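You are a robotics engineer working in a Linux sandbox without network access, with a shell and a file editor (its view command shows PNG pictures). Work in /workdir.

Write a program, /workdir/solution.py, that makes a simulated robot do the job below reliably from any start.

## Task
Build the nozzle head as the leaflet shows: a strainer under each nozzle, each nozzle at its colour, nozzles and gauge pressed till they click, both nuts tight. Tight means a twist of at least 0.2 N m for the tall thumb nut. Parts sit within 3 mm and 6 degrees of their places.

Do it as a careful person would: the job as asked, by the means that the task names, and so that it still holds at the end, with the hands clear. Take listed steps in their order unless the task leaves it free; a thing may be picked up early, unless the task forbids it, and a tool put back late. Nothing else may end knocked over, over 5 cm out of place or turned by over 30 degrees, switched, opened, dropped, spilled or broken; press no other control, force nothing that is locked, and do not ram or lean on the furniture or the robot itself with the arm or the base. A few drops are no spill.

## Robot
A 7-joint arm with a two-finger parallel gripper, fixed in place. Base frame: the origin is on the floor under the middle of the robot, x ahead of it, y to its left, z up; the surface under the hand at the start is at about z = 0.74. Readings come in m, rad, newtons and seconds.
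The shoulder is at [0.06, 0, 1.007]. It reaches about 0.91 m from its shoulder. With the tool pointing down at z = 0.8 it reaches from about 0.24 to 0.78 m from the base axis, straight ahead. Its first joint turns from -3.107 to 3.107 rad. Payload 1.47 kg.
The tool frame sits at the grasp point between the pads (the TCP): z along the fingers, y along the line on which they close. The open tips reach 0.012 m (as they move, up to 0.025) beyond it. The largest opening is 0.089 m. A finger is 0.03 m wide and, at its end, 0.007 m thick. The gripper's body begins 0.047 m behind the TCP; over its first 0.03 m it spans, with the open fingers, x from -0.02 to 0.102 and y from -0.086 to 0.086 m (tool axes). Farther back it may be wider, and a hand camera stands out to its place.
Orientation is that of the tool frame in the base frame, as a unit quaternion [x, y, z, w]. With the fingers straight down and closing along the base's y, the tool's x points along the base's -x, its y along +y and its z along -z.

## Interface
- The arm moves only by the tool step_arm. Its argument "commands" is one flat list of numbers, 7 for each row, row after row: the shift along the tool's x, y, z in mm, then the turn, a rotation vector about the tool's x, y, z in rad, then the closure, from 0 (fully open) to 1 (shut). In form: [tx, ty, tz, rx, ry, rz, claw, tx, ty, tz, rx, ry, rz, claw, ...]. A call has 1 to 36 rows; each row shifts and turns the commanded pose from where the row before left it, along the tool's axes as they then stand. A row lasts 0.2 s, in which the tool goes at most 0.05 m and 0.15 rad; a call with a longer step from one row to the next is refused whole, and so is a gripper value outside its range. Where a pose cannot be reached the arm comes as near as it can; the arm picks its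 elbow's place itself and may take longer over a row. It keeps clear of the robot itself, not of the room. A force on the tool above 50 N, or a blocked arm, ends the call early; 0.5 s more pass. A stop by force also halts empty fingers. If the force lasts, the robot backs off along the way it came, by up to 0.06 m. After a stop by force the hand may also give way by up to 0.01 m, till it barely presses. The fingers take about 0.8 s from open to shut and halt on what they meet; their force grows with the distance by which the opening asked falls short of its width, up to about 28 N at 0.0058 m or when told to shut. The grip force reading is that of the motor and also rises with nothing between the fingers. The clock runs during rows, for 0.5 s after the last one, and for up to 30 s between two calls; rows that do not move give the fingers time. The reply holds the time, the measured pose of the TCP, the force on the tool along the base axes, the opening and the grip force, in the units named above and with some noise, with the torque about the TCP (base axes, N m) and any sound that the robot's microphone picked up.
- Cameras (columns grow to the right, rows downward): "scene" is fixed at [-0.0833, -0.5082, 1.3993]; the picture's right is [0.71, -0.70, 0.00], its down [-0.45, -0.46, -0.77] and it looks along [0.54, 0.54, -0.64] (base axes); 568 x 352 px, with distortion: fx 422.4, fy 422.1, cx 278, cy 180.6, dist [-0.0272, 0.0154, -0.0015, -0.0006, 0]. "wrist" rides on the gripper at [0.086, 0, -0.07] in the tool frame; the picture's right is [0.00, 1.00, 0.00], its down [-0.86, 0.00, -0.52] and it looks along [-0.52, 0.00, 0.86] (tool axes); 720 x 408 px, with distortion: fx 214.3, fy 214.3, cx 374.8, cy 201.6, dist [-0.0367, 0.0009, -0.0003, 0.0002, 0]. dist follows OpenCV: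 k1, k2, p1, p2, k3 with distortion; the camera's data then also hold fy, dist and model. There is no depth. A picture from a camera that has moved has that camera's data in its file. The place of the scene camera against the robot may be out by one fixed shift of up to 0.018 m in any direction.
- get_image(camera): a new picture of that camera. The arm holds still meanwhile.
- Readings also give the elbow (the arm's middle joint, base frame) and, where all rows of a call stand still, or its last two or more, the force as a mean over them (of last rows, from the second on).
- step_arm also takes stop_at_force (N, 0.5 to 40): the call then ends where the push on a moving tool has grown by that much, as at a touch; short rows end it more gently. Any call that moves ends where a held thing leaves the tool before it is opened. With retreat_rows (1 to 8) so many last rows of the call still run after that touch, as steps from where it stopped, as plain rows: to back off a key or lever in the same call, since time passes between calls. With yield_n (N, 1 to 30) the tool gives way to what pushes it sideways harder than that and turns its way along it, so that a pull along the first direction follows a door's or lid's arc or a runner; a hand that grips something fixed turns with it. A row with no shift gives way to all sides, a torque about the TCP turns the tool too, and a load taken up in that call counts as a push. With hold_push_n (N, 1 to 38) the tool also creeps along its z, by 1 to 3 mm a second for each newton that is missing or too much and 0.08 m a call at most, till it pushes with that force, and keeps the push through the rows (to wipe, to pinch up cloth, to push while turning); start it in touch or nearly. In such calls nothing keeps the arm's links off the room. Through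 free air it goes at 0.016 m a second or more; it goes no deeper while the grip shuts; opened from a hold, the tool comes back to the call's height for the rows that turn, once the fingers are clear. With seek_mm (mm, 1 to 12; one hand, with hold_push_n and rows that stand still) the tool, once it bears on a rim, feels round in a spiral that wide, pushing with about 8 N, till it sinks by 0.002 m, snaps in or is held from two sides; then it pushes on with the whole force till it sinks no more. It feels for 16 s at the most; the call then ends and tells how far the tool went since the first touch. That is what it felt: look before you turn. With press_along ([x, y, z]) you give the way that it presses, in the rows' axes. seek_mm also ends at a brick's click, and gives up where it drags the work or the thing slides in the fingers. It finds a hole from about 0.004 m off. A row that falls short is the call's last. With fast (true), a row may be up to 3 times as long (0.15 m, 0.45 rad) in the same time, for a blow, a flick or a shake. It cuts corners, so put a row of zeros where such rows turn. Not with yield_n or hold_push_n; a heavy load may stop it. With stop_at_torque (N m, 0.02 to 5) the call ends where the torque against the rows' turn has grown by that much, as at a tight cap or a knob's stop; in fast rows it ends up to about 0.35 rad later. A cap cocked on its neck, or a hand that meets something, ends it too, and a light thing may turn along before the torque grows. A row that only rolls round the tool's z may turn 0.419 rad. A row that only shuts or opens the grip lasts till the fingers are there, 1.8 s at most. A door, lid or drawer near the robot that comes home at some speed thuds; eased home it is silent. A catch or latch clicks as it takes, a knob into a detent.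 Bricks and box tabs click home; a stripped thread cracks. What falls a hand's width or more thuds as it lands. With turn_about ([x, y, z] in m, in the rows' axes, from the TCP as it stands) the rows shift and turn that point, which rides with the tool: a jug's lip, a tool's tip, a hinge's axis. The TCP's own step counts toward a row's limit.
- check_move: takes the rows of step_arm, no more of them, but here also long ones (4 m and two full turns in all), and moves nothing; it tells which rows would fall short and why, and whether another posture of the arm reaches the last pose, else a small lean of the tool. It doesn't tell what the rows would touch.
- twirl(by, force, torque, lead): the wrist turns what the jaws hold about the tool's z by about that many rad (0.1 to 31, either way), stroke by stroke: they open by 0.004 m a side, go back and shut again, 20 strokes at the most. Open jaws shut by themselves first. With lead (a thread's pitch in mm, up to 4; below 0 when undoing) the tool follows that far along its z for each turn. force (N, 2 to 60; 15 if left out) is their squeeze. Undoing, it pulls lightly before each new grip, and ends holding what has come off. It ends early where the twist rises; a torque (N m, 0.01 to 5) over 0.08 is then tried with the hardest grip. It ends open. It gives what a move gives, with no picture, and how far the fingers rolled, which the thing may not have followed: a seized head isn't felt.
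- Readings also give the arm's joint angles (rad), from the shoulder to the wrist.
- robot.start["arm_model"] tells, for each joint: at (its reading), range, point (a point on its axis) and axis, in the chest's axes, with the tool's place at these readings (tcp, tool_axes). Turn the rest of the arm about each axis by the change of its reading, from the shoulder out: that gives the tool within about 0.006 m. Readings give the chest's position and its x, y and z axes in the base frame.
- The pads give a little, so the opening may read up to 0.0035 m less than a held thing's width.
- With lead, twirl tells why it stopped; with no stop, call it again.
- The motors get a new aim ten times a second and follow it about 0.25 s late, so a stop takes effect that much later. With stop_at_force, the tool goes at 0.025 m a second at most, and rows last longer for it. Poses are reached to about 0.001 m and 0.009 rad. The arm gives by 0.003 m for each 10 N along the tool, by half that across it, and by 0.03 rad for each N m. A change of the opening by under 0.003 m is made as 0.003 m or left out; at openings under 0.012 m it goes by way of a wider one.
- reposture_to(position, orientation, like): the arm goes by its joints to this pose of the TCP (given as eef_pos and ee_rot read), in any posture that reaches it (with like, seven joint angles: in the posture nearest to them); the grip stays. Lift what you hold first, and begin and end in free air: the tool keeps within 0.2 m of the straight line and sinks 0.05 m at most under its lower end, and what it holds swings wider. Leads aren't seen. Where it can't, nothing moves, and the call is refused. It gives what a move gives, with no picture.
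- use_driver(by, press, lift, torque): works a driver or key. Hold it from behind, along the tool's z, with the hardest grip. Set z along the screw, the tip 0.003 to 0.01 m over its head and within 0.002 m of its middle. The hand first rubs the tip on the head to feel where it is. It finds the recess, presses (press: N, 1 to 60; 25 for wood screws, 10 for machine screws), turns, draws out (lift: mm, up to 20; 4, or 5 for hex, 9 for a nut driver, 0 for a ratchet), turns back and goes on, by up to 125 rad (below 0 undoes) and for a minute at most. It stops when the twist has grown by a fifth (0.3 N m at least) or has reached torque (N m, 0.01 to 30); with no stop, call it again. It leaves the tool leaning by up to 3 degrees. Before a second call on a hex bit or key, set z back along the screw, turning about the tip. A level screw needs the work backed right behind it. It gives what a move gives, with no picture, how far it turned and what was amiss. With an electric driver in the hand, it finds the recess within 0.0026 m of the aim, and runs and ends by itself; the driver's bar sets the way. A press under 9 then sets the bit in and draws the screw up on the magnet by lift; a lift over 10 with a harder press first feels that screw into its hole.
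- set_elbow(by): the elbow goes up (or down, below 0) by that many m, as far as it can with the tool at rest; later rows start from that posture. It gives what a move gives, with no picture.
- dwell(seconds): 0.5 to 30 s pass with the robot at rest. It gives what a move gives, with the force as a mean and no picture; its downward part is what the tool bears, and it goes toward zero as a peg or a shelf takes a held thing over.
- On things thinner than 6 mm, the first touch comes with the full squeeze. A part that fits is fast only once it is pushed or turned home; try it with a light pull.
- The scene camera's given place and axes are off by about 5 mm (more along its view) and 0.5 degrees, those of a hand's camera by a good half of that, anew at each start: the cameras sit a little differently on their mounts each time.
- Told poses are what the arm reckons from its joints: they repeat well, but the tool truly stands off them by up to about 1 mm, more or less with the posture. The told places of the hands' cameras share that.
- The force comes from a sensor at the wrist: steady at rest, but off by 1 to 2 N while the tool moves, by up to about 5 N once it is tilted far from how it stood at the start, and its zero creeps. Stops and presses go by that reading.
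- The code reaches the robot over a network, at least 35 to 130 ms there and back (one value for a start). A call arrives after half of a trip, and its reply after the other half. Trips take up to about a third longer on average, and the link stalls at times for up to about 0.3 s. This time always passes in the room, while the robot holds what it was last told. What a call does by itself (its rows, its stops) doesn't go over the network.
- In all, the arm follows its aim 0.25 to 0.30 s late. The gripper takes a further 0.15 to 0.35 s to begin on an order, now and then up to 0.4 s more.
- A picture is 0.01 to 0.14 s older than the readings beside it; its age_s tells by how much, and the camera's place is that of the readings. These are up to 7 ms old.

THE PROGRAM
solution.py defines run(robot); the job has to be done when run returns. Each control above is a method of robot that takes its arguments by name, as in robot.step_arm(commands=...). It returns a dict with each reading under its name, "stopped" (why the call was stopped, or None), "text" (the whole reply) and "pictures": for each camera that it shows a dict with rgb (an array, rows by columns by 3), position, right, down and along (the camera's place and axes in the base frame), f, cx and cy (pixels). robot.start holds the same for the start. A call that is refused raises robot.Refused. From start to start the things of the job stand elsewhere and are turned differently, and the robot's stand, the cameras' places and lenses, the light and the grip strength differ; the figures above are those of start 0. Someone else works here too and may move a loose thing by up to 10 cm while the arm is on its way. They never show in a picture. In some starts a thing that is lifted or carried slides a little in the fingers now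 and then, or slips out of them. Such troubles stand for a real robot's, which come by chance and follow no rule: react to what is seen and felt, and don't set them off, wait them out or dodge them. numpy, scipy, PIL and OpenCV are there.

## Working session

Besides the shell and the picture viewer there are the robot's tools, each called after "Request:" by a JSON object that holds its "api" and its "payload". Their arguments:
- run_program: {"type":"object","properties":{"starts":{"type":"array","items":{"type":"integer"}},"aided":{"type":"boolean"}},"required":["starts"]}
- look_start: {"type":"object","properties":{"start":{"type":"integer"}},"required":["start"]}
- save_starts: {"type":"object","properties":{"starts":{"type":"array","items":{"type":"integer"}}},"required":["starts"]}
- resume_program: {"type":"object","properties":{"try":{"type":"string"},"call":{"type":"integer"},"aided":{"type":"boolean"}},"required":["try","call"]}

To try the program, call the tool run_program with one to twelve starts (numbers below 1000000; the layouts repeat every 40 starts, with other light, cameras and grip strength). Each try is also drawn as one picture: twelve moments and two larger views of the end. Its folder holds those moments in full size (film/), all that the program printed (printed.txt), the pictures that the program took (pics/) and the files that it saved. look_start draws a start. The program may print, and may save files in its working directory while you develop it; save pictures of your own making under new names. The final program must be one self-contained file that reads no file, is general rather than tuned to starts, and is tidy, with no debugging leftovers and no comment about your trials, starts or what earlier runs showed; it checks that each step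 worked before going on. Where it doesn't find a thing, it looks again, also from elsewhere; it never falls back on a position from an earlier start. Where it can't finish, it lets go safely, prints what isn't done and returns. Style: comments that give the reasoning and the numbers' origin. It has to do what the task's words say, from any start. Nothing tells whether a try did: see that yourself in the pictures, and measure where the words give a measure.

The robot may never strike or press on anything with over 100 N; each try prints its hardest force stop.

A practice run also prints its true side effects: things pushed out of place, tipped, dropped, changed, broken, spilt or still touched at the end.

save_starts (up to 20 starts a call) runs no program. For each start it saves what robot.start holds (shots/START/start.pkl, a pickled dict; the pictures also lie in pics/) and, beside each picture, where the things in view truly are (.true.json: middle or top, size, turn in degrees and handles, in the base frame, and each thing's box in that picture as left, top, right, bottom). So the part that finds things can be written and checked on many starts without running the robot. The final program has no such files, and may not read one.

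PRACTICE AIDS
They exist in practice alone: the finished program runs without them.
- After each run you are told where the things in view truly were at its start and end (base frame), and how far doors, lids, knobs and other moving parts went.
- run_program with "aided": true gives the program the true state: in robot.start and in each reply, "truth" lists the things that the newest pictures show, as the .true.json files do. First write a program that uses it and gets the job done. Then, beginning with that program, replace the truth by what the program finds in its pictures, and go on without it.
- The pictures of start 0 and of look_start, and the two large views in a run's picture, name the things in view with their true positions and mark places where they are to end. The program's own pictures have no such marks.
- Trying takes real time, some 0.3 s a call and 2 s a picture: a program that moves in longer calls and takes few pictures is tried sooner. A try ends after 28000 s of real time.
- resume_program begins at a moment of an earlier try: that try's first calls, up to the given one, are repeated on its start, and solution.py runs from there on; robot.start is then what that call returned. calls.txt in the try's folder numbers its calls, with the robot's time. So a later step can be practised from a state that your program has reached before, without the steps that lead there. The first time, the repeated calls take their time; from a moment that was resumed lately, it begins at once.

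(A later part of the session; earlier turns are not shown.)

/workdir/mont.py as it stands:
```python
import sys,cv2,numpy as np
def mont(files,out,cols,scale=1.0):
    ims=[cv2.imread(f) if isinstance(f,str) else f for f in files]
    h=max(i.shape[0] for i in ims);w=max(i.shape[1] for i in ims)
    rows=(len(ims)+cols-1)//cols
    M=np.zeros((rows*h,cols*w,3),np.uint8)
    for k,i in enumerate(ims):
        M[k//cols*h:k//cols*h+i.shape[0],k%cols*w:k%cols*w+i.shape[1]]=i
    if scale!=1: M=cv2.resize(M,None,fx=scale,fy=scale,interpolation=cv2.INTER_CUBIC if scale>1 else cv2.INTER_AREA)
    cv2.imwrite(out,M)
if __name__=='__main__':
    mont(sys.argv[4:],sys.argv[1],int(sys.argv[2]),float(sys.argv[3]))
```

```bash
cd /workdir && cat src/e_world.py
```

```text
# ----------------------------------------------------------------------------------------------
# What stands where, and how the arm can work among it
# ----------------------------------------------------------------------------------------------

HOVER = 50.0    # the hand comes straight down, and leaves straight up, by this much
SPINS = turn(Z, deg(np.arange(0, 360, 15)))
# Beyond these leans the camera, or the box opposite it, comes down to the table.
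LEANS = deg(np.array([-58, -50, -42, -35, -28, -20, -10, 0, 10, 20, 26, 32]))
HEADROOM = Shape(box(ANY, (-110, 166), (-30, 30), (0, 100)))  # the bar with the gauge's top, and a little more


class World:
    CLUTTER = 20.0          # the two blocks and the plate's rest are 12 to 22 mm high
    FLOORS = (0, 16, 44)    # a part that falls may stay on the table, on one of those, or on the bar
    ELBOW_ROOM = 490.0      # this near the shoulder there is open space above the table's height

    def __init__(self):
        self.column = Thing("robot", Shape(rod(ANY, 70, -200, 330)), pose=np.eye(4))
        self.bar = Thing("bar", BAR, [BAR_MARKS], shift(-BAR.middle * X) @ PORT_SLIPS, sure=0.3)
        self.leaflet = Thing("leaflet", LEAFLET, [LEAFLET_MARKS], [LEAFLET_LEAN], sure=0.35)
        self.easel = Thing("leaflet's prop", LEAFLET_BULK)
        self.strainers = [new_strainer() for _ in PORTS]
        self.nozzles = [new_nozzle(name) for name in NOZZLE_COLOURS]
        self.nuts = [new_nut() for _ in STUDS]
        self.plate, self.gauge = new_plate(), new_gauge()
        self.parts = [*self.strainers, *self.nozzles, self.plate, *self.nuts, self.gauge]  # in the leaflet's order
        self.spots = Chart.spots(*np.indices(Chart.SIZE[::-1]))
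        self.bare = self.table = self.worktop = np.ones(Chart.SIZE[::-1], bool)
        self.to_clutter = self.to_wall = self.to_edge = np.full(Chart.SIZE[::-1], 999, np.float32)

    def things(self, *but):
        """All known things but those; with the bar, what is fitted to it is left out too."""
        return [thing for thing in (self.column, self.bar, self.leaflet, self.easel, *self.parts)
                if thing.pose is not None and thing not in but and not (thing.fitted and self.bar in but)]

    def loose(self, *but):
        return [part for part in self.parts if part.pose is not None and not part.fitted and part not in but]

    def assign_seats(self, labels):
        """The labels are the colours of the ports, in the order of PORTS."""
        nozzle_ports = [PORTS[labels.index(name)] for name in NOZZLE_COLOURS]
        for part, x in zip(self.parts, (*PORTS, *nozzle_ports, 0.0, *STUDS, SOCKET)):
            part.seat = shift([x, 0, part.seat_z])

    def move(self, thing, pose):
        """The fitted parts go with the bar and belong to its look; one that was offered may, too."""
        thing.pose, look = pose, BAR
        for part in self.parts:
            if part.fitted:
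                part.pose, look = self.bar.pose @ part.seat, look.joined(part.shape, place(part.seat))
        self.bar.standing = [look] + [look.joined(part.shape, place(part.seat))
                                      for part in self.loose() if part.offered]

    def footprints(self, things, margin):
        """The cells that lie under the things or within the margin of them."""
        cells = np.zeros(self.table.shape, np.uint8)
        for thing in things:
            outline = cv2.convexHull(Chart.cells(carry(thing.pose, thing.shape.frame)).round().astype(np.int32))
            cv2.fillConvexPoly(cells, outline, 1)
        return self.depth(cells == 0) <= margin

    @staticmethod
    def depth(cells):
        """How far each cell lies inside a region."""
        return np.minimum(cv2.distanceTransform(cells.astype(np.uint8), cv2.DIST_L2, 5), 999) * Chart.CELL

    @staticmethod
    def hull(cells):
        outline = cv2.convexHull(cv2.findNonZero(cells.astype(np.uint8)))
        return cv2.fillConvexPoly(np.zeros(cells.shape, np.uint8), outline, 1) > 0

    def map_table(self, chart):
        """The table is the hull of the large bare patches. A wall may rise from any edge of it
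        but the one toward the robot. The worktop is what is left of it without things wider than
        90 mm: the bar and the blocks are narrower, cartons and tubs are not."""
        self.bare = chart.layer(TABLE, 0) > 0.35
        _, patch, stats, _ = cv2.connectedComponentsWithStats((self.depth(self.bare) > 10).astype(np.uint8))
        large = (stats[patch, cv2.CC_STAT_AREA] * Chart.CELL ** 2 > 150 ** 2) & (patch > 0)
        if not large.any():
            raise Trouble("no table is in view")
        self.table = self.depth(~self.hull(large)) <= 10
        self.to_edge = self.depth(self.table)
        self.worktop = (self.to_edge > 10) & (self.depth(self.depth(~self.bare) < 45) > 45)
        room = self.hull(self.table | (length(self.spots) < self.ELBOW_ROOM))
        self.to_wall = self.depth(room) - self.depth(~room)

    def map_clutter(self):
        """Whatever is neither bare table nor a part is kept clear of, too."""
        self.bare = self.bare | self.footprints(self.loose(), 12)
        self.to_clutter = self.depth(self.bare)

    def floors(self, thing):
        """The heights on which a thing that was sighted at its pose may truly rest."""
        things_near = self.distance(thing.spot[None, :3, 3], *self.parts)[0] < 30
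        return self.FLOORS if thing in self.parts and (things_near or self.clutter_near(thing.middle) < 30) else (0,)

    def clutter_near(self, points):
        return sample(self.to_clutter, Chart.cells(np.reshape(points, (1, -1, 3))))[0]

    def brink(self, points):
        """The price of having a part over these points: one that falls may roll for 200 mm."""
        return np.maximum(200 - sample(self.to_edge, Chart.cells(points[None]))[0], 0) / 40

    def distance(self, points, *but):
        """How far each point is from the nearest known thing, up to 150 mm."""
        flat = points.reshape(-1, 3)
        gaps = np.full(len(flat), 150.0)
        for thing in self.things(*but):
            local = carry(inverse(thing.pose), flat)
            near = np.maximum(thing.shape.low - local, local - thing.shape.high).max(1) < np.minimum(gaps, 100)
            if near.any():
                gaps[near] = np.minimum(gaps[near], thing.shape.distance(local[near]))
        return gaps.reshape(points.shape[:-1])

    def risk(self, centres, radii, room, *but):
        """The price of each row of spheres: it grows as they come nearer than `room` to a thing
        or to clutter, or pass beyond the table, and is endless where they would touch a thing."""
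        gap = (self.distance(centres, *but) - radii).min(1)
        cells = Chart.cells(centres)
        clutter = np.hypot(sample(self.to_clutter, cells), np.maximum(centres[..., 2] - self.CLUTTER, 0))
        overhang = radii - sample(self.to_wall, cells)
        price = (3 * np.maximum(1 - gap / room, 0) + 3 * np.maximum(1 - (clutter - radii).min(1) / (room / 3), 0)
                 + np.maximum(overhang.max(1), 0) / 4)
        return np.where((gap > 0.5) & ((centres[..., 2] - radii).min(1) > 0.5), price, np.inf)

    def sightings(self, thing, chart, count=1, floor=0):
        """Where the chart's pictures may show so many things of a kind, as scores and poses, best
        first. Places that other things take up are left out."""
        if floor:
            allowed = self.worktop & (self.to_clutter < 10) & ~self.footprints([self.easel, *self.loose(thing)], 3)
        else:
            allowed = (self.worktop if thing in self.parts else self.table) & ~self.footprints(self.things(thing), 3)
        allowed &= length(self.spots) < 880  # the arm reaches no farther
        yaws = [0.0] if thing.is_round else deg(np.arange(0, 360, 4))
        seeds = []
        for marks in thing.marks:
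            for seed in chart.peaks(marks, floor, allowed, 4 + 3 * count, min(thing.shape.radius, 30), yaws):
                if all(length(place(seed) - place(other)) > 6 for other in seeds):
                    seeds.append(seed)
        finds = []
        for score, pose in sorted((recognise(thing, seed, chart.views) for seed in seeds), key=lambda find: -find[0]):
            middle = carry(pose, thing.shape.middle[None])
            apart = all(length(middle - carry(other, thing.shape.middle[None])) > 18 for _, other in finds)
            if score > 0.5 * thing.sure and apart and self.is_vacant(thing, pose):
                finds.append((score, pose))
        return finds

    def is_vacant(self, thing, pose):
        """Whether no other thing is known to be there."""
        return self.distance(carry(pose, thing.shape.middle[None]), thing)[0] > 4

    def take_stock(self, chart):
        """Places all loose parts anew. The most distinct go first, so that their places are ruled
        out for the others."""
        for part in self.loose():
            part.pose = None
        for kind in ([self.plate], *([nozzle] for nozzle in self.nozzles), self.nuts, [self.gauge], self.strainers):
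            kind = [part for part in kind if not part.fitted]
            for part, (_, pose) in zip(kind, self.sightings(kind[0], chart, len(kind)) if kind else []):
                part.pose = pose

    def refresh(self, part, views):
        """Brings a part's surroundings up to date from close pictures of it, since its neighbours
        may have been moved, too."""
        for other in self.loose(part):
            near = other.shape.distance(carry(inverse(other.pose), part.middle[None]))[0] < 80
            if near and all(view.sees(carry(other.pose, other.shape.frame)).mean() > 0.9 for view in views):
                score, pose = recognise(other, other.spot, views)
                if score < 0.7 * other.sure or not self.is_vacant(other, pose):
                    score, pose = next(iter(self.sightings(other, Chart(views))), (0.0, None))
                other.pose = pose if score >= 0.7 * other.sure else None
        seen = np.all([Chart.warp(view, view.clear, 0) > 0.99 for view in views], 0)
        bare = np.any([Chart.warp(view, view.colours[TABLE], 0) > 0.35 for view in views], 0)
        self.bare = np.where(seen & (length(self.spots - part.middle) < 100), bare, self.bare)
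        self.map_clutter()

    def free_spots(self, part, count):
        """Level frames on bare table where the arm works with ease, those near the part first."""
        spots = self.spots[::8, ::8].reshape(-1, 3)
        spots = spots[(np.abs(length(spots) - 450) < 130) & self.table[::8, ::8].ravel()]
        room = np.minimum(self.clutter_near(spots), self.distance(spots + 10 * Z, part))
        cost = length(spots - place(part.pose)) / 100 + np.maximum(part.shape.radius + 65 - room, 0) / 10
        cost, chosen = cost + self.brink(spots), []
        for _ in range(count):
            chosen.append(spots[cost.argmin()])
            cost[length(spots - chosen[-1]) < 50] = np.inf
        return shift(np.array(chosen))


def best_grip(part, slant, rests):
    """Where the pads best take a part when they come at it with that slant and must stay off the
    ground in each of the given poses. Gives the tool's pose in the part's frame, and the length
    of the line that they hold."""
    tip = tip_reach(part.width)
    side, height = grid(np.arange(-16.0, 17), np.arange(-9.5, part.shape.high[2] + 10))
    grips = shift(np.stack([side, 0 * side, height], 1)) @ hand_down(0, slant) @ shift(-tip * Z)

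    def on_pad(points, inset):
        x, _, z = np.moveaxis(carry(inverse(grips), points), -1, 0)
        return (np.abs(x) <= 15 - inset) & (z <= tip - inset)

    line = np.outer(np.arange(*part.shank, 0.5), Z)
    held = 0.5 * on_pad(line, 1.5).sum(1)
    for _, centre, (radius, _, half), is_round, _ in part.shape.solids:
        if is_round and radius > part.width / 2 + 1:  # a flange must stay out from between the pads
            chord = np.sqrt(radius ** 2 - part.width ** 2 / 4)
            flange = np.stack(grid(np.linspace(-chord, chord, 9), [0], centre[2] + np.array([-half, half])), 1)
            held[on_pad(flange, -2.2).any(1)] = 0
    corners = carry(grips, np.array([(-15, 0, tip), (15, 0, tip)]))
    spare = np.min([carry(rest, corners)[..., 2].min(1) for rest in rests], 0)
    held[spare < 1.4] = 0
    off_centre = np.abs(carry(inverse(grips), line.mean(0)[None])[:, 0, 0])
    best = np.argmax(np.minimum(held, 20) + 0.05 * spare - 0.1 * off_centre - 99 * (held == 0))
    return grips[best], held[best]


@dataclass
class Plan:
    grip: np.ndarray    # the tool in the part's frame
    pick: np.ndarray    # the tool where it takes the part
    opening: float      # of the fingers on their way there
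    goal: np.ndarray    # the part where it is let go


class Planner:
    """Chooses the arm's poses and ways by their price: risk first, then ease."""

    def __init__(self, arm, world):
        self.arm, self.world, self.kinematics = arm, world, arm.kinematics
        self.load = np.zeros((0, 4))  # spheres around what the hand holds, in the tool frame
        self.unrest = 0.0  # raised after a failure, so that the next try is not the same one again
        self.dice = np.random.default_rng(0)

    def spheres(self, gap):
        return np.vstack([hand_spheres(gap), self.load])

    def body(self, joints, spheres):
        """The hand's and the forearm's spheres in each posture. The large ones are only roughly
        known, so they get 5 mm more."""
        tool, points, _ = self.kinematics.forward(joints)
        forearm = points[:, 3:4] + np.array([0.6, 0.8, 1.0])[:, None] * (points[:, 5:6] - points[:, 3:4])
        radii = np.r_[spheres[:, 3], 55, 55, 55]
        return np.concatenate([carry(tool, spheres[:, :3]), forearm], 1), radii + 5 * (radii > 14)

    def prices(self, poses, spheres, *but, rise=0.0, room=12.0):
        """The price of standing in each pose and, with rise, of going up from it; and the postures."""
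        joints, sound = self.kinematics.solve(poses)
        if rise:
            above, also = self.kinematics.solve(shift(rise * Z) @ poses)
            sound &= also & (np.abs(above - joints).max(1) < 0.6)
        price = np.full(len(poses), np.inf)
        if sound.any():
            centres, radii = self.body(joints[sound], spheres)
            price[sound] = np.max([self.world.risk(centres + up * Z, radii, room, *but)
                                   for up in np.linspace(0, rise, 3 if rise else 1)], 0)
        return price + self.strain(joints), joints

    @staticmethod
    def strain(joints):
        """A stretched elbow and a sharply turned wrist leave little room for corrections."""
        return 2 * np.maximum(0.8 - joints[:, 3], 0) + 0.2 * np.abs(joints[:, 4])

    def effort(self, joints):
        return 0.15 * np.abs(joints - self.arm.joints).max(-1) + self.unrest * self.dice.random(len(joints))

    def passing_risk(self, joints, room):
        """The risk of postures that the hand only passes through or looks from. Those keep out of
        the space above the bar, too, where a part may have been left askew."""
        centres, radii = self.body(joints, self.spheres(self.arm.gap))
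        risk, bar = self.world.risk(centres, radii, room), self.world.bar
        if bar.pose is None:
            return risk
        gaps = HEADROOM.distance(carry(inverse(bar.pose), centres).reshape(-1, 3)).reshape(len(joints), -1)
        return risk + np.maximum(radii - gaps, 0).max(1) / 10

    def route(self, target):
        """Postures and poses on the way to the target: straight there if that is clear, else
        over points raised above either end or drawn in toward the robot."""
        ends = np.array([self.arm.pose, target])
        tucked = [shift([*(min(1, 400 / length(place(end)[:2])) * place(end)[:2]), 230])
                  @ hand_down(heading(end[:3, 1]) - np.pi / 2) for end in ends]
        poses = np.concatenate([ends, shift(50 * Z) @ ends, shift(110 * Z) @ ends, tucked])
        joints, sound = self.kinematics.solve(poses)
        if not sound[1]:
            raise Trouble("a pose is out of reach")
        joints[0], sound[0] = self.arm.joints, True
        poses, joints = poses[sound], joints[sound]

        def risks(postures):
            # A collision is given a finite price, so that the arm can always leave where it is.
            return np.minimum(self.passing_risk(postures, 25.0), 500)

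        own, legs = risks(joints), np.zeros((len(joints),) * 2)
        for a, b in itertools.combinations(range(len(joints)), 2):
            span = np.abs(joints[a] - joints[b])
            worst = risks(np.linspace(joints[a], joints[b], 4 + int(40 * span[:6].max() + 6 * span[6]))).max()
            added = worst - own[[k for k in (a, b) if k < 2]].max(initial=0)
            legs[a, b] = 1 + span.max() + 3 * max(added, 0)
            if (a, b) == (0, 1) and added < 0.2:
                return [(joints[1], target)]
        price, before = shortest_path(legs, directed=False, indices=0, return_predecessors=True)
        if price[1] > 300:
            raise Trouble("no clear way leads there")
        stops = [1]
        while before[stops[0]] != 0:
            stops.insert(0, before[stops[0]])
        return [(joints[k], poses[k]) for k in stops]

    def outlook(self, thing, eyes):
        """A pose from which the camera sees the thing from near by, unhindered, and from another
        side than the given eyes did; None if there is none."""
        target, away = thing.middle, 80 + 0.25 * thing.shape.radius
        azimuth, lean, back = grid(deg(np.arange(0, 360, 20)), deg(np.array([-45, -30, -15, 0, 15])), [0, 50])
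        aside = [15, 70 if len(self.load) else 0, away]  # off the tool's axis, to see past what it holds
        poses = shift(target) @ hand_down(azimuth, lean) @ shift(-np.outer(back, Z) - aside)
        joints, sound = self.kinematics.solve(poses)
        price = np.where(sound, self.passing_risk(joints, 30.0) + self.strain(joints), np.inf)
        sights = carry(poses, CAMERA[None])[:, 0] - target
        lines = target + np.linspace(0.15, 1, 12)[:, None] * sights[:, None]
        price += 3 * (self.world.distance(lines, thing).min(1) < 8)
        sights /= length(sights)[:, None]
        price += self.effort(joints) + back / 50 + 4 * np.abs(np.arccos(sights[:, 2]) - deg(33))
        for eye in eyes:
            apart = np.arccos(np.clip(sights @ (eye - target) / length(eye - target), -1, 1))
            price += 5 * np.maximum(deg(50) - apart, 0)
        return poses[price.argmin()] if np.isfinite(price.min()) else None

    @staticmethod
    def stances(part):
        """The poses that a resting part may be taken to have: its tilt in the plane of the hand's
        lean, a stack of poses, and the angle by which the fingers would come askew."""
        if not part.is_round:
            return [(0.0, part.pose @ SPINS[::12], 0.0)]
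        tilt = np.arccos(np.clip(part.pose[2, 2], -1, 1))
        if is_upright(part.pose):
            return [(np.pi * np.round(tilt / np.pi), part.pose @ SPINS, 0.0)]
        # The closing fingers turn a lying part square to them, if it is longer than wide.
        stances, ends = [], [0, np.pi] if part.reversible else [0]
        for skew in deg(np.array([0, 12, 24, 36] if np.ptp(part.shank) > part.width else [0])):
            poses = nudge(part.middle, 0, 0, np.add.outer(ends, [-skew, skew]).ravel()) @ part.pose
            stances += [(tilt, poses, skew), (-tilt, poses @ HALF_TURN, skew)]
        return stances

    def picks(self, part, tilts, ground, slant_limit=np.pi):
        """The ways to take the part as it rests and then hold it at one of the tilts, with the
        ground so far above its lowest point: price, tilt and a plan without a goal, cheapest first."""
        # In its block, or on its rest, the ground is not where the part's lowest point is.
        under = part.level - part.block if is_upright(part.pose) and 5 < part.level < 13 else 0.0
        offers = []
        for before, poses, skew in self.stances(part):
            ways, opening = [], part.width + 14 + 30 * np.tan(skew)
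            for lean, tilt in itertools.product(LEANS, tilts):
                slant, lean_after = wrap(lean + before), wrap(lean + before - tilt)
                if abs(slant) <= slant_limit + 1e-3 and LEANS[0] - 0.01 < lean_after < LEANS[-1] + 0.01:
                    grounds = resting(part.shape, before, under), resting(part.shape, tilt, -ground)
                    grip, held = best_grip(part, slant, grounds)
                    if held >= 4:
                        ways.append((tilt, grip, abs(lean) + abs(lean_after) + 12 / held + 6 * skew))
            if ways:
                picks = np.array([poses @ grip for _, grip, _ in ways])
                prices, joints = self.prices(picks.reshape(-1, 4, 4), hand_spheres(opening), part, rise=HOVER)
                prices = (prices + self.effort(joints)).reshape(len(ways), -1)
                offers += [(price.min() + more, tilt, Plan(grip, pick[price.argmin()], opening, None))
                           for (tilt, grip, more), pick, price in zip(ways, picks, prices)]
        return sorted(offers, key=lambda offer: offer[0])

    def seating(self, part, grip):
        """The price of the best way round to hold a part on its seat, and its pose then."""
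        goals = self.world.bar.pose @ part.seat @ (SPINS if part.is_round else SPINS[::12])
        price, joints = self.prices(goals @ grip, hand_spheres(part.width + 10), part, rise=part.entry + HOVER)
        price += self.effort(joints) / 2
        return price.min(), goals[price.argmin()]

    def lifting(self, clear):
        """The move that takes a part, just lifted clear by so much, up to the hovering height. Near
        the table's edge it leads inward as well, as far as there is room."""
        bearing, reach = grid(deg(np.arange(0, 360, 20)), [0, 40, 80])
        moves = reach[:, None] * turn(Z, bearing)[:, :3, 0] + (HOVER - clear) * Z
        price = np.max([self.prices(shift(share * moves) @ self.arm.aim, self.spheres(self.arm.gap))[0]
                        for share in (0.15, 0.3, 0.5, 0.75, 1.0)], 0)
        return moves[np.argmin(2 * price + self.world.brink(place(self.arm.aim) + moves) + reach / 100)]

    def twirling(self, nut):
        """The pose in which the pads take a nut's head, wherever it is on the thread, and stay above
        the nozzles as they turn. The wrist is wound back, as a first stroke may roll it on by 4.7 rad."""
        poses = nut.pose @ SPINS @ hand_down(0) @ shift(-(20 + tip_reach(nut.width)) * Z)
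        price, joints = self.prices(poses, hand_spheres(nut.width + 14), nut, rise=HOVER)
        return poses[np.argmin(price + 3 * np.abs(joints[:, 6] + 2.4))]

    def parking(self, part, grip, tilt):
        """The price of the best free place to set a part down at that tilt, and its pose there."""
        spots = self.world.free_spots(part, 6)
        goals = (spots[:, None] @ SPINS[::2]).reshape(-1, 4, 4) @ resting(part.shape, tilt)
        price, joints = self.prices(goals @ grip, hand_spheres(part.width + 20), part, rise=HOVER, room=25.0)
        price += self.effort(joints) / 2 + np.repeat(0.15 * np.arange(len(spots)), len(SPINS[::2]))
        price += 4 * abs(tilt) if abs(tilt) < deg(40) else 7 + 10 * max(abs(tilt) - deg(97), 0)
        # A part that still lies is best stood up next if its top points away from the robot.
        price += np.maximum(-(goals[:, :3, 2] * place(goals)).sum(1) / length(place(goals)), 0)
        return price.min(), goals[price.argmin()]

    def pressing(self, part):
        """The pose in which the shut fingertips rest on the middle of a fitted part's top."""
        slants = LEANS[np.abs(LEANS) < deg(30)]
        tips = shift(part.shape.high[2] * Z) @ hand_down(0, slants)
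        tips = tips @ shift(np.outer(15 * np.sign(slants), X) - tip_reach(0) * Z)  # their lower corner
        poses = (part.pose @ SPINS[:, None] @ tips).reshape(-1, 4, 4)
        price, joints = self.prices(poses, hand_spheres(0), part, rise=HOVER)
        price += self.effort(joints) + np.tile(4 * np.abs(slants), len(SPINS))
        return poses[price.argmin()]

    @staticmethod
    def cheapest(offers, finish):
        """Of the picks, the one that is cheapest together with its finish: the price and the plan."""
        best = np.inf, None
        for price, tilt, plan in offers:
            if price < best[0]:
                more, plan.goal = finish(plan.grip, tilt)
                best = min(best, (price + more, plan), key=lambda offer: offer[0])
        return best

    def plan_fitting(self, part):
        """The cheapest way to carry a part straight to its seat."""
        offers = self.picks(part, [0.0], part.floor - 1.5, part.slant)
        return self.cheapest(offers, lambda grip, _: self.seating(part, grip))

    def plan_staging(self, part):
        """The cheapest way to stand a part up within easy reach or, failing that, to lay it there."""
        offers = self.picks(part, part.parking_tilts, 0.0)
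        return self.cheapest(offers, lambda grip, tilt: self.parking(part, grip, tilt))

    def plan_shove(self, part):
        """How the shut fingers best push a part some 40 mm into the open: the pose in which they
        come down beside it and their move from there, or None. They may brush other loose parts."""
        world, hand = self.world, hand_spheres(0)
        bearing, facing, lean, back = grid(deg(np.arange(0, 360, 15)), deg(np.arange(0, 360, 90)),
                                           deg(np.array([-20, 0, 20])), part.shape.radius + np.array([5, 15, 25]))
        ways = turn(Z, bearing)[:, :3, 0]
        tips = place(part.spot) + np.outer(part.level + 3 + 15 * np.abs(np.sin(lean)), Z)
        poses = shift(tips) @ hand_down(bearing + facing, lean) @ shift(-tip_reach(0) * Z)
        starts = shift(-back[:, None] * ways) @ poses
        price, joints = self.prices(starts, hand, rise=HOVER, room=8.0)
        price += self.effort(joints) + 2 * np.abs(lean) + back / 30 + np.abs(np.cos(facing))
        for ahead in (-10, 10, 25):
            price += self.prices(shift(ahead * ways) @ poses, hand, *world.loose(), room=8.0)[0]
            front = part.middle + (ahead + part.shape.radius) * ways
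            room = np.minimum(world.distance(front, part), world.clutter_near(front))
            price += np.maximum(45 - room, 0) / 10
        best = price.argmin()
        return (starts[best], (back[best] + 25) * ways[best]) if np.isfinite(price[best]) else None
```

```bash
cd /workdir && cat src/f_job.py
```

```text
# ----------------------------------------------------------------------------------------------
# The job
# ----------------------------------------------------------------------------------------------

class Job:
    TRIES = 12  # for each part; standing it up, fetching it nearer or shoving it clear uses one, too

    def __init__(self, robot):
        self.arm, self.world, self.camera = Arm(robot), World(), Camera()
        self.planner = Planner(self.arm, self.world)
        self.held, self.grip, self.taken_from = None, None, None
        self.bar_astray = False

    # --- Looking ---

    def travel(self, pose):
        for joints, stop in self.planner.route(pose):
            self.arm.swing(joints, stop)
            self.check_hold()

    def return_to(self, pose):
        """Travels to the pose unless the hand is all but there."""
        if length(carry(pose, 50 * np.eye(3)) - carry(self.arm.pose, 50 * np.eye(3))).max() > 4:
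            self.travel(pose)

    def picture(self):
        spheres = self.planner.spheres(self.arm.gap)
        view = View(self.camera, self.arm.robot.get_image(camera="wrist")["pictures"]["wrist"],
                    np.c_[carry(self.arm.pose, spheres[:, :3]), spheres[:, 3]])
        self.hide_leaflet(view)
        for part in self.world.parts:
            if part.fitted:
                view.hide(carry(part.pose, part.shape.frame))
        return view

    def hide_leaflet(self, view):
        """Its drawings look just like the parts."""
        if self.world.leaflet.pose is not None:
            view.hide(carry(self.world.leaflet.pose, LEAFLET_OUTLINE))

    def sweep(self, radius, height, side):
        """Pictures along an arc around the shoulder, wherever the hand has room. Turned to one
        side, the camera takes in a strip 800 mm wide."""
        bearings = deg(np.arange(-56, 104, 17) - 4 * side)
        poses = turn(Z, bearings) @ shift([radius, 0, height]) @ hand_down(side * np.pi / 2)
        price, joints = self.planner.prices(poses, self.planner.spheres(self.arm.gap), room=30.0)
        if abs(joints[-1, 0] - self.arm.joints[0]) < abs(joints[0, 0] - self.arm.joints[0]):
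            poses, price = poses[::-1], price[::-1]
        views = []
        for pose in poses[price < 2.5]:
            self.travel(pose)
            views.append(self.picture())
        return views

    def inspect(self, thing, count, views=()):
        """Adds so many close pictures from different sides to the given ones."""
        views = list(views)
        for _ in range(count):
            pose = self.planner.outlook(thing, [place(view.pose) for view in views])
            if pose is not None:
                self.travel(pose)
                views.append(self.picture())
        return views

    def guesses(self, thing, near):
        """Ever less likely poses of a thing: where it was last seen, around there (in the pictures
        that the caller adds to `near`), then all over the table, from one side and from the other."""
        world = self.world

        def sightings(chart, least):
            for floor in world.FLOORS if thing in world.parts else (0,):
                thing.pose = None
                finds = world.sightings(thing, chart, 2, floor)[:2 if floor else 4]
                yield from [pose for score, pose in finds if score > least * thing.sure]

        if thing.pose is not None:
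            yield thing.pose
            yield from sightings(Chart(list(near)), 0.8) if near else ()
        for side, least in ((1, 0.7), (-1, 0.5)):
            thing.pose = None
            chart = Chart(self.sweep(400, 190, side) + self.sweep(600, 150, -side))
            if thing in world.parts:
                world.take_stock(chart)
            yield from sightings(chart, least)

    def find(self, thing):
        """Makes sure where a thing is and how it rests. Every guess is looked at from near by."""
        near, before = [], thing.pose
        for guess in self.guesses(thing, near):
            self.world.move(thing, guess)
            views = self.inspect(thing, 4 if thing.is_polished else 2)  # its stem shows from few sides
            score, pose = best_of(recognise(thing, shift(floor * Z) @ thing.spot, views)
                                  for floor in self.world.floors(thing))
            if score >= thing.sure:
                self.world.move(thing, pose)
                self.world.refresh(thing, views)
                thing.fumbled &= before is not None and length(place(pose) - place(before)) < 5
                return
            near += views
        thing.pose = None
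        raise Missing(f"the {thing.name} is nowhere to be seen")

    def survey(self):
        """Maps the table, reads the labels and places all parts. Says whether that is done."""
        world, views = self.world, []
        self.camera.mount = np.eye(4)
        # The leaflet stands about 500 mm or more from the shoulder and leans away, so this arc is free.
        for side in (1, -1):
            views += self.sweep(400, 190, side)
            self.camera.learn_table(views)
            chart = Chart(views)
            world.map_table(chart)
            world.easel.pose = None
            for thing in (world.leaflet, world.bar):
                thing.pose = next((pose for _, pose in world.sightings(thing, chart)), None)
            if world.leaflet.pose is not None and world.bar.pose is not None:
                break
        else:
            raise Missing("the leaflet or the bar is nowhere to be seen")

        near = self.inspect(world.bar, 4)
        score, world.bar.pose = calibrate(world.bar.pose @ np.vstack([PORT_SLIPS, HALF_TURN @ PORT_SLIPS]), near)
        labels = read_labels(world.bar, near + views) or read_labels(world.bar, self.inspect(world.bar, 6))
        if score < world.bar.sure or labels is None:
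            world.bar.pose = world.leaflet.pose = None
            raise Trouble("the bar and its labels do not show clearly")
        world.assign_seats(labels)
        world.leaflet.pose = recognise(world.leaflet, world.leaflet.pose @ inverse(LEAFLET_LEAN), views)[1]
        world.easel.pose = world.leaflet.pose
        for view in views + near:
            self.hide_leaflet(view)

        chart = Chart(views + near + self.sweep(600, 150, -1))
        world.map_table(chart)
        world.take_stock(chart)
        world.map_clutter()
        return True

    def sight_bar(self):
        """Corrects the bar's pose from where the hand is, and gives that picture. If the bar does
        not show well in it, other sides are tried."""
        bar, views = self.world.bar, [self.picture()]
        score, pose = follow(bar, bar.pose, views[0])
        for _ in range(3):
            if score < 1.2 * bar.sure:
                views = self.inspect(bar, 1, views)
                score, pose = recognise(bar, bar.spot, views[1:])
        if score < bar.sure:
            self.bar_astray = True
            raise Trouble("the bar is no longer where it was")
        self.world.move(bar, pose)
        return views[0]

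    def height_on_seat(self, part):
        """How far above its seat a part shows, in steps of 4 mm, or None if it is not there. Seen
        at a slant, a wrong height shows as a shift to the side. The first look is from where the
        hand is; other sides follow unless it shows the part fully seated."""
        eyes, heights = [], []
        self.world.move(part, self.world.bar.pose @ part.seat)
        for _ in range(3):
            view = self.sight_bar()
            part.pose = self.world.bar.pose @ part.seat
            for height in np.arange(0, part.entry + 3, 4):
                score, seen = follow(part, shift(height * Z) @ part.pose, view)
                if score > 0.8 * part.sure and length((place(seen) - place(part.pose))[:2]) < 2.5:
                    heights.append(height)
                    break
            if 0 in heights:
                return 0
            eyes.append(place(view.pose))
            pose = self.planner.outlook(part, eyes)
            if pose is not None and len(eyes) < 3:
                self.travel(pose)
        return min(heights, default=None)

    # --- Handling ---

    def is_gripping(self, part):
        """The pads give, so the opening may read up to 3.5 mm less than the width."""
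        return -4.0 < self.arm.gap - part.width < 2.5

    def check_hold(self):
        if self.held and not self.is_gripping(self.held):
            raise Trouble(f"the {self.held.name} has slipped")

    def grasp(self, part, plan):
        """Comes down on the part after a last look at it, and shuts the fingers."""
        arm = self.arm
        arm.open_to(plan.opening)
        self.travel(shift(HOVER * Z) @ plan.pick)
        score, seen = follow(part, part.pose, self.picture())
        moved = carry(seen, part.shape.middle[None])[0] - part.middle
        if score < 0.6 * part.sure or length(moved) > 4:
            raise Trouble(f"the {part.name} is no longer where it was")
        # Edges are exact, but shading can mislead one picture's colours, so those are averaged.
        correction = shift(moved / 2) if part.is_round else seen @ inverse(part.pose)
        pick, part.pose, part.fumbled = correction @ plan.pick, correction @ part.pose, True
        blocked = arm.slide_to(shift(0.7 * HOVER * Z) @ pick, touch=6, step=5) or arm.slide_to(pick, touch=5, step=4)
        if blocked and arm.pose[2, 3] - pick[2, 3] > 2.5:
            raise Trouble(f"something is in the way to the {part.name}")
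        arm.open_to(0)
        if not self.is_gripping(part):
            raise Trouble(f"the fingers missed the {part.name}")
        self.held, self.grip, self.taken_from = part, plan.grip, part.pose
        self.planner.load = thing_spheres(part.shape, inverse(plan.grip))
        part.pose, part.fumbled = None, False

    def take(self, part, plan):
        clear = 10 if part.level < 5 else 25  # of the table, or of a block's hole
        self.grasp(part, plan)
        self.arm.slide(clear * Z)
        self.check_hold()
        self.arm.slide(self.planner.lifting(clear), step=10)
        self.check_hold()

    def forget_load(self):
        """From here on the held part counts as standing where the hand has it."""
        self.held.pose = self.arm.pose @ inverse(self.grip)
        self.held, self.planner.load = None, np.zeros((0, 4))

    def let_go(self, rise, spread=12):
        self.arm.open_to(self.held.width + spread)
        self.forget_load()
        self.arm.slide(rise * Z)

    def set_down(self, goal):
        pose = goal @ self.grip
        self.travel(shift(HOVER * Z) @ pose)
        if not self.arm.slide_to(shift(10 * Z) @ pose, touch=5, step=5):
            self.arm.slide_to(shift(-1.5 * Z) @ pose, touch=3, step=2)
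        self.check_hold()
        self.let_go(HOVER, spread=20)

    def shove(self, part):
        """Pushes a part away from whatever keeps the fingers from it."""
        arm, plan = self.arm, self.planner.plan_shove(part)
        if plan is None:
            raise Trouble(f"the {part.name} cannot be reached")
        start, move = plan
        arm.open_to(0)
        self.travel(shift(HOVER * Z) @ start)
        arm.slide_to(start, touch=4, step=4)
        if arm.pose[2, 3] - start[2, 3] > 3:
            raise Trouble(f"something is in the way beside the {part.name}")
        arm.slide(move, touch=5, step=4)
        arm.slide(HOVER * Z)
        part.pose, part.fumbled = shift(40 * move / length(move)) @ part.pose, False

    def fetch(self, part):
        """Gets a part into the hand, held so that it can be fitted, or else brings it a step nearer
        to that: stands it up, moves it within easy reach or shoves it clear. Says which it was."""
        self.find(part)
        price, plan = self.planner.plan_fitting(part)
        detour, staging = self.planner.plan_staging(part) if price > 5 else (np.inf, None)
        can_shove = part.is_round and not (is_upright(part.pose) and 5 < part.level < 11)  # not in its block
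        if can_shove and (part.fumbled or not (plan or staging)):
            self.shove(part)
        elif detour + 3 < price:  # a second grasp and look are worth about that much
            self.take(part, staging)
            self.set_down(staging.goal)
        elif plan:
            self.take(part, plan)
            return True
        else:
            raise Trouble(f"the {part.name} cannot be reached")
        return False

    def lower(self, part):
        """Brings the held part over its seat and down until it bears. Gives a function that tells
        how far above the seat the hand has it."""
        arm, world = self.arm, self.world
        relative = inverse(world.bar.pose) @ self.planner.seating(part, self.grip)[1] @ self.grip
        above_seat = shift((part.entry + HOVER) * Z)
        self.travel(above_seat @ world.bar.pose @ relative)
        if part in world.nozzles:
            strainer = world.strainers[PORTS.index(part.seat[0, 3])]
            if self.height_on_seat(strainer) != 0:
                strainer.fitted = False
                raise Trouble(f"the strainer for the {part.name} is not in its port")
        else:
            self.sight_bar()
        pose, part.offered = world.bar.pose @ relative, True
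        self.return_to(above_seat @ pose)
        if not arm.slide_to(shift((part.entry + 10) * Z) @ pose, touch=5, step=5):
            arm.slide_to(pose, touch=3, step=2)
        self.check_hold()
        return lambda: arm.pose[2, 3] - pose[2, 3]

    def regrasp(self, part, height):
        """Takes hold again of a part that was left that high above its seat. Gives what lower gives."""
        part.pose = shift(height * Z) @ self.world.bar.pose @ part.seat
        plan = self.planner.plan_fitting(part)[1]
        if plan is None:
            raise Trouble(f"the {part.name} cannot be reached on its seat")
        plan.pick = shift(height * Z) @ plan.goal @ plan.grip
        self.grasp(part, plan)
        return lambda: self.arm.pose[2, 3] - plan.pick[2, 3] + height

    def work_in(self, part, above, free, limit):
        """While the held part bears on a rim, more than `free` mm above its seat, the hand feels
        round for the way in. A plain push comes first, since feeling round in a hole drags the bar.
        The limit lies 4 mm or more over where it should stop, as it may have slid in the fingers."""
        for _ in range(3):
            before = above()
            for seek in ({}, {"seek_mm": 4}):
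                if above() > free:
                    self.arm.push_down(7, 0.6 if seek else 2, **seek)
                    self.check_hold()
            if before - above() < 1.5:
                break
        if above() > limit:
            self.arm.push_down(14, 2)  # a part that sits askew in the fingers binds, and this rights it
        if above() > limit:
            raise Trouble(f"the {part.name} does not go onto its seat")

    def press_home(self, part, between):
        """Presses until the click is heard. That takes 15 N or more; the push is raised by steps."""
        for force in (23, 30, 36):
            between()
            self.arm.push_down(force, 3)
            if self.arm.snapped:
                return
        raise Trouble(f"the {part.name} does not click")

    def check_seated(self, part):
        if self.height_on_seat(part) != 0:
            raise Trouble(f"the {part.name} does not show on its seat")

    # --- The five kinds of step. Each begins with the part held on its seat's rim or nearer, and
    # above() tells how far the hand has yet to go down. ---

    def mount_strainer(self, part, above):
        self.work_in(part, above, free=4, limit=8)
        self.let_go(part.entry + HOVER)
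        self.check_seated(part)

    def mount_nozzle(self, part, above):
        # It stops on the port's collar, 5 mm above its seat. The fingertips bear on its flange.
        self.work_in(part, above, free=7, limit=11)
        self.press_home(part, self.check_hold)
        self.let_go(part.entry + HOVER)

    def mount_plate(self, part, above):
        # A plate that sits askew in the fingers binds on the nozzles, and drops home when let go.
        self.work_in(part, above, free=2.5, limit=15)
        self.let_go(part.entry + HOVER)
        self.check_seated(part)

    def mount_nut(self, part, above):
        self.work_in(part, above, free=10.5, limit=14)  # the thread takes 8 mm above the seat
        self.let_go(part.entry + HOVER)
        if self.height_on_seat(part) is None:
            raise Trouble("the nut does not show on its stud")
        self.tighten(part)

    def tighten(self, nut):
        arm, pose = self.arm, self.planner.twirling(nut)
        arm.open_to(nut.width + 14)
        self.travel(shift(HOVER * Z) @ pose)
        if arm.slide_to(pose, touch=5, step=4) and arm.pose[2, 3] - pose[2, 3] > 3:
            raise Trouble("something is in the way to the nut")
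        for call in range(8):
            # M8's pitch is 1.25 mm, so 20 rad take the hand 4 mm down; it is set back up each time,
            # as the nut may lag. The torque has a margin over the 0.2 N m that is asked for, a
            # smaller one if the pads seem to slip before they reach it.
            reply = arm.twirl(by=20, force=15, torque=0.3 if call < 4 else 0.25, lead=1.25)
            if "rose to the torque" in reply["text"]:
                arm.slide((nut.entry + HOVER) * Z)
                return self.check_seated(nut)
            arm.slide((pose[2, 3] - arm.pose[2, 3]) * Z, step=3)
        raise Trouble("the nut does not come tight")

    def mount_gauge(self, part, above):
        def touch_top():
            pose = self.planner.pressing(part)
            self.arm.slide(max(pose[2, 3] + HOVER - self.arm.pose[2, 3], 0) * Z)
            self.travel(shift(HOVER * Z) @ pose)
            self.arm.slide_to(shift(-2 * Z) @ pose, touch=4, step=3)

        self.work_in(part, above, free=4, limit=8)
        self.let_go(part.entry + HOVER)
        self.check_seated(part)
        # It would slide in the pads before it clicks, so the shut fingers press it from above.
        self.arm.open_to(0)
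        self.press_home(part, touch_top)
        self.arm.slide(HOVER * Z)

    def fit(self, part):
        """One try at a part. Says whether it is now fitted."""
        mount = {"strainer": self.mount_strainer, "nozzle": self.mount_nozzle, "plate": self.mount_plate,
                 "nut": self.mount_nut, "gauge": self.mount_gauge}[part.name.split()[-1]]
        if self.bar_astray:
            self.find(self.world.bar)
            self.bar_astray = False
        height = self.height_on_seat(part) if part.offered else None
        if height is None:
            part.offered = False
            if not self.fetch(part):
                return False
            self.arm.snapped = False
            mount(part, self.lower(part))
        elif part in self.world.nuts and height <= 8:
            self.tighten(part)
        elif height > 0 or part not in (*self.world.strainers, self.world.plate):  # those need only lie there
            mount(part, self.regrasp(part, height))
        part.fitted = True
        self.world.move(part, None)
        return True

    def recover(self):
        """Leaves the hand empty and raised, with whatever it still held set down on the table."""
        arm, part = self.arm, self.held
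        if part and self.is_gripping(part):
            arm.slide((HOVER + part.entry * part.offered) * Z)
            part.pose, part.offered = self.taken_from, False
            offers = [self.planner.parking(part, self.grip, tilt) for tilt in part.parking_tilts]
            part.pose = None
            self.set_down(min(offers, key=lambda offer: offer[0])[1])
            return
        if part:
            self.forget_load()
            part.pose = part.spot @ part.rests[0]
        if arm.closure == 1 and arm.gap > 2:
            arm.open_to(arm.gap + 10)
        arm.slide(np.clip(170 - arm.pose[2, 3], 5, HOVER + 20) * Z)

    def attempt(self, step, *arguments):
        """Repeats a step until it says that it is done, with a fresh start after every trouble."""
        shaken, self.planner.unrest = False, 0.0
        for _ in range(self.TRIES):
            try:
                if shaken:
                    self.recover()
                shaken = False
                if step(*arguments):
                    return
            except Trouble as trouble:
                print(f"Trying again: {trouble}.")
                shaken, self.planner.unrest = True, min(self.planner.unrest + 0.5, 3.0)
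        raise Missing("too many tries have failed")

    def fit_next(self):
        """The parts go on in the leaflet's order; one that has come off again comes first."""
        return self.fit(next(part for part in self.world.parts if not part.fitted))

    def build(self):
        self.attempt(self.survey)
        for _ in range(2 * len(self.world.parts)):
            if not self.world.gauge.fitted:
                self.attempt(self.fit_next)

    def retire(self):
        self.recover()
        self.travel(turn(Z, heading(place(self.arm.pose))) @ shift([380, 0, 260]) @ hand_down(np.pi))


def run(robot):
    job = Job(robot)
    try:
        job.build()
    except Missing as reason:
        print(f"Giving up: {reason}.")
    try:
        job.retire()
    except Trouble as trouble:
        print(f"The hand stays where it is: {trouble}.")
    left = [part.name for part in job.world.parts if not part.fitted]
    print(f"Not fitted: {', '.join(left)}." if left else "The nozzle head is built.")
```

```bash
cd /workdir && cat wrap.py dev.py ed.py lg.sh
```

```text
# ---- dev wrapper ----
import pickle as _pk, time as _tm, traceback as _tb
_LOG=[]; _REC=[]; _ST={'n':0,'t':0.0,'truth':[], 'job':None}
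def _log(*a):
    _LOG.append(f"[{_ST['n']:3d} {_ST['t']:5.0f}s] "+' '.join(str(x) for x in a))
class _Proxy:
    def __init__(s,r):
        s.r=r; s.start=r.start; s.Refused=r.Refused; _REC.append(('start',{},s.strip(r.start)))
    def strip(s,rep):
        rep=dict(rep); 
        if rep.get('pictures'): rep['pictures']={k:{**v,'rgb':cv2.imencode('.png',v['rgb'])[1]} for k,v in rep['pictures'].items() if k=='wrist'}
        return rep
    def __getattr__(s,name):
        def f(**kw):
            try: rep=getattr(s.r,name)(**kw)
            except s.Refused as e:
                _REC.append((name,kw,str(e))); _log('REFUSED',name,e); raise
            _ST['n']+=1; _ST['t']=rep.get('t',_ST['t'])
            if name=='get_image': _ST['truth']=rep.get('truth',[])
            _REC.append((name,kw,s.strip(rep) if name=='get_image' else {k:v for k,v in rep.items() if k!='pictures'}))
            h=re.findall(r'heard:.*',rep['text'])
            if name=='twirl' or rep.get('stopped') or h or 'hold_push_n' in kw:
                _log('   ',name,{k:v for k,v in kw.items() if k in('stop_at_force','hold_push_n','seek_mm')},'|',re.sub(r'stopped in |the force on the tool changed by as much as was asked|; the commanded pose.*','',str(rep.get('stopped')))[:110],h,'z %.1f gap %.1f F'%(rep['eef_pos'][2]*1000-740,rep['finger_gap']*1000),np.round(rep['force'],0), *([rep.get('fingers rolled'),rep.get('strokes'),'j7 %.1f'%rep['joint angles'][6]] if name=='twirl' else []))
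            return rep
        return f
def _err(thing,pose):
    m=carry(pose,thing.shape.middle[None])[0]; key={'bar':'manifold bar'}.get(thing.name,thing.name)
    c=[t for t in _ST['truth'] if key in t['name'] and 'block' not in t['name'] and 'rest' not in t['name']]
    s='at %s tilt %.0f'%(m.round(0),np.degrees(np.arccos(np.clip(pose[2,2],-1,1))))
    if not c: return s
    t=min(c,key=lambda t:length(from_base(t['centre'])-m))
    return s+' err %s ttilt %s'%((m-from_base(t['centre'])).round(1),t['tilt'])+('' if thing.is_round and is_upright(pose) else ' dyaw %.1f'%np.degrees(wrap(heading(pose[:3,1])-np.pi/2-deg(t['yaw']))))
def _lean(P): return int(round(np.degrees(np.arctan2(-P[2,0],-P[2,2]))))
def _spy(owner,name,after=None,before=None):
    g=globals(); f=getattr(owner,name) if owner else g[name]
    def w(*a,**k):
        if before: before(*a,**k)
        r=f(*a,**k)
        if after: after(r,*a,**k)
        return r
    setattr(owner,name,w) if owner else g.__setitem__(name,w)
_Q={'q':0}
_spy(World,'sightings',before=lambda *a,**k:_Q.update(q=1),after=lambda r,w,t,*a,**k:(_Q.update(q=0),_log('sightings',t.name,[(round(float(s),2),*carry(p,t.shape.middle[None])[0].round().astype(int).tolist()) for s,p in r[:7]])))
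_spy(None,'recognise',after=lambda r,t,*a:_Q['q'] or _log('recognise',t.name,'f%d'%a[0][2,3],'%.2f'%r[0],_err(t,r[1])))
_spy(None,'follow',after=lambda r,t,p,v:_log('  follow',t.name,'%.2f'%r[0],'moved',(carry(r[1],t.shape.middle[None])-carry(p,t.shape.middle[None]))[0].round(1),_err(t,r[1])))
_spy(None,'read_labels',after=lambda r,*a:_log('labels',r))
_spy(None,'calibrate',after=lambda r,p,v:_log('calib %.2f'%r[0],place(v[0].camera.mount).round(1),'moved',(place(r[1])-place(p[0])).round(0)))
_spy(Planner,'lifting',after=lambda r,*a:_log('  lift',r.round(0)))
_spy(Job,'tighten',before=lambda j,p:_log('  tighten'))
for _n in ('plan_fitting','plan_staging'):
    _spy(Planner,_n,after=lambda r,*a,_n=_n:_log(_n,'%.1f'%r[0],r[1] and (_lean(r[1].pick),_lean(r[1].goal@r[1].grip))))
_spy(Job,'fit',before=lambda j,p:_log('=====',p.name,p.seat[0,3]))
_spy(Job,'recover',before=lambda j:_log('recover'))
_spy(Job,'work_in',before=lambda j,p,above,**k:_log('  touch above %.1f'%above()),after=lambda r,j,p,above,**k:_log('  after seek above %.1f'%above()))
_spy(Job,'height_on_seat',after=lambda r,j,p:_log('height_on_seat',p.name,r))
_spy(Job,'shove',before=lambda j,p:_log('SHOVE',p.name))
_spy(Job,'regrasp',before=lambda j,p,h:_log('REGRASP',p.name,h))
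_spy(World,'refresh',before=lambda *a:_log('  refresh'))
_spy(Job,'let_go',before=lambda j,*a,**k:_log('  let go'))
_print=print
def print(*a): _log('!!!',*a); _print(*a)
_run=run
def run(robot):
    t0=_tm.time(); c0=_tm.process_time()
    try: _run(_Proxy(robot))
    except Exception: _log(_tb.format_exc()); _print(_tb.format_exc()[-600:])
    finally:
        _print('calls',_ST['n'],'sim %.0f real %.0f cpu %.0f'%(_ST['t'],_tm.time()-t0,_tm.process_time()-c0))
        open('log.txt','w').write('\n'.join(_LOG)+'\n'); _pk.dump(_REC,open('rec.pkl','wb'))
import pickle,glob,time,json
src=''.join(open(f).read() for f in sorted(glob.glob('/workdir/src/[a-f]_*.py')))
open('/tmp/all.py','w').write(src)
exec(compile(src,'/tmp/all.py','exec'))
from mont import mont
np.set_printoptions(suppress=True,linewidth=170,precision=2)
T0=pickle.load(open('/workdir/truth0.pkl','rb'))
def blind(pose,gap):
    S=hand_spheres(gap); return np.c_[carry(pose,S[:,:3]),S[:,3]]
def load(s,run='016'):
    D=pickle.load(open(f'/workdir/runs/{run}_start{s}/survey.pkl','rb'))['views']
    cam=Camera()
    V=[View(cam,d['pic'],blind(d['pose'],d['gap'])) for d in D]
    for v,d in zip(V,D): v.tag=d['tag']
    cam.learn_table([v for v in V if v.tag=='s1'])
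    return cam,V
def tpose(t,shape=None):
    R=turn(Z,deg(t['yaw']))@turn(Y,deg(t['tilt'])); c=from_base(t['centre'])
    if 'manifold' in t['name']: c[2]=0; return shift(c)@R@shift([-17,0,0])
    if t['name']=='leaflet': return shift(c)@turn(Z,deg(t['yaw']))@shift([0,-94,-133])@LEAFLET_LEAN
    return shift(c)@R@shift(-shape.middle)
def draw_edges(v,shape,pose,sc=2,reach=1.5):
    im=cv2.resize(v.rgb[...,::-1],None,fx=sc,fy=sc,interpolation=cv2.INTER_CUBIC)
    P,n,q,w=v.edges(shape,pose,reach); u=v.project(carry(pose,P))
    for a,b,ww,nn in zip(u,q,w,n): cv2.circle(im,tuple(int(k) for k in (a+.5)*sc),1,(0,255,0) if ww>0.2 and abs((a-b)@nn)<.6 else (0,0,255),-1)
    lo=np.maximum(u.min(0)-15,0)*sc; hi=(u.max(0)+15)*sc
    return im[int(lo[1]):int(hi[1]),int(lo[0]):int(hi[0])]
class Rec:
    def __init__(s,run):
        s.dir=f'/workdir/runs/{run}'
        s.R=[r for r in pickle.load(open(s.dir+'/rec.pkl','rb')) if not isinstance(r[2],str)]
        s.cam=Camera(); s.pics=[n for n,r in enumerate(s.R) if r[0]=='get_image']
        s.cam.learn_table([s.view(n) for n in s.pics[:10]])
        near=[s.view(n) for n in s.pics[10:14]]; b=s.truth(s.pics[10],'manifold')
        if b: s.cal=calibrate([tpose(b[0])],near)
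    def state(s,n):
        while 'eef_pos' not in s.R[n][2]: n-=1
        r=s.R[n][2]; P=shift(from_base(r['eef_pos'])); P[:3,:3]=Rotation.from_quat(r['ee_rot']).as_matrix(); return P,r['finger_gap']*1000
    def view(s,n):
        p=dict(s.R[n][2]['pictures']['wrist']); p['rgb']=cv2.imdecode(p['rgb'],1); v=View(s.cam,p,blind(*s.state(n))); v.n=n; return v
    def truth(s,n,name): return [t for t in s.R[n][2].get('truth',[]) if name in t['name'] and 'block' not in t['name'] and 'rest' not in t['name']]
def crop(v,c,half=45,sc=3,shape=None,pose=None,layer=None):
    u=v.project(np.asarray(c,float)[None])[0]; src=v.rgb[...,::-1] if layer is None else np.dstack([v.colours[k] for k in layer])
    im=cv2.warpAffine(np.ascontiguousarray(src),np.array([[sc,0,-(u[0]-half)*sc],[0,sc,-(u[1]-half)*sc]]),(2*half*sc,)*2,flags=cv2.INTER_CUBIC)
    if shape is not None:
        eye=place(inverse(pose)@v.pose); P,_=shape.edges(eye,2.5); P=P[shape.cast(eye,P-eye)[1]>1-1/length(P-eye)]
        for a in v.project(carry(pose,P)): cv2.circle(im,tuple(int(round(k)) for k in (a-u+half)*sc),1,(255,0,255),-1)
    return im
def survey(run):
    r=Rec(run); w=World(); L=open(r.dir+'/log.txt').read().splitlines()
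    n1,n2,n3=[int(next(l for l in L if k in l)[1:4]) for k in ('sightings leaflet','calib','sightings keeper')]
    r.cam.mount=np.eye(4)
    s1=[r.view(n) for n in r.pics if n<=n1]; near=[r.view(n) for n in r.pics if n1<n<=n2]; s2=[r.view(n) for n in r.pics if n2<n<=n3]
    ch=Chart(s1); w.map_table(ch)
    for th in (w.leaflet,w.bar): th.pose=w.sightings(th,ch)[0][1]
    for v in near: v.hide(carry(w.leaflet.pose,LEAFLET_OUTLINE))
    sc,w.bar.pose=calibrate(w.bar.pose@PORT_SLIPS,near)
    r.lsc,w.leaflet.pose=recognise(w.leaflet,w.leaflet.pose@inverse(LEAFLET_LEAN),s1); w.easel.pose=w.leaflet.pose
    r.sheet=carry(w.leaflet.pose,LEAFLET_OUTLINE)
    for v in s1+near+s2: v.hide(r.sheet)
    ch=Chart(s1+near+s2); w.map_table(ch); r.T={}; r.n3=n3
    for n in r.pics:
        if n<=n3:
            for t in r.R[n][2].get('truth',[]): r.T[t['name'],tuple(np.round(t['centre'],2))]=t
    r.T=list(r.T.values())
    return r,w,ch
def ortho(ch,z=0):
    tot,wt=0,1e-4
    for v in ch.views:
        say=(ch.warp(v,v.clear,z)*ch.nearness(v))[...,None]; tot=tot+say*ch.warp(v,v.rgb,z); wt=wt+say
    return (255*tot/wt)[...,::-1].astype(np.uint8).copy()
def sub(f,a,b,n=1):
    f='/workdir/'+f; s=open(f).read(); assert s.count(a)>=1,(f,a); assert n==0 or s.count(a)==1,('many',f,a); open(f,'w').write(s.replace(a,b))
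A,B,C,D,E,F=('src/a_geometry.py','src/b_things.py','src/c_vision.py','src/d_arm.py','src/e_world.py','src/f_job.py')
#!/bin/bash
# lg.sh run_start 'regex to start at' nlines [occurrence]
f=$(ls -d /workdir/runs/$1*/ | head -1)log.txt
awk -v p="$2" -v n="${3:-30}" -v o="${4:-1}" '$0~p{c++} c>=o&&k<n{print;k++}' $f | sed -e "s/stopped in row //; s/the force on the tool changed by as much as was asked//; s/; the commanded pose now lies on the row's line, as far along as the tool got//; s/step_arm {'stop_at_force': \([0-9]*\)}/stop\1/; s/  */ /g" | cut -c1-${W:-175}
```

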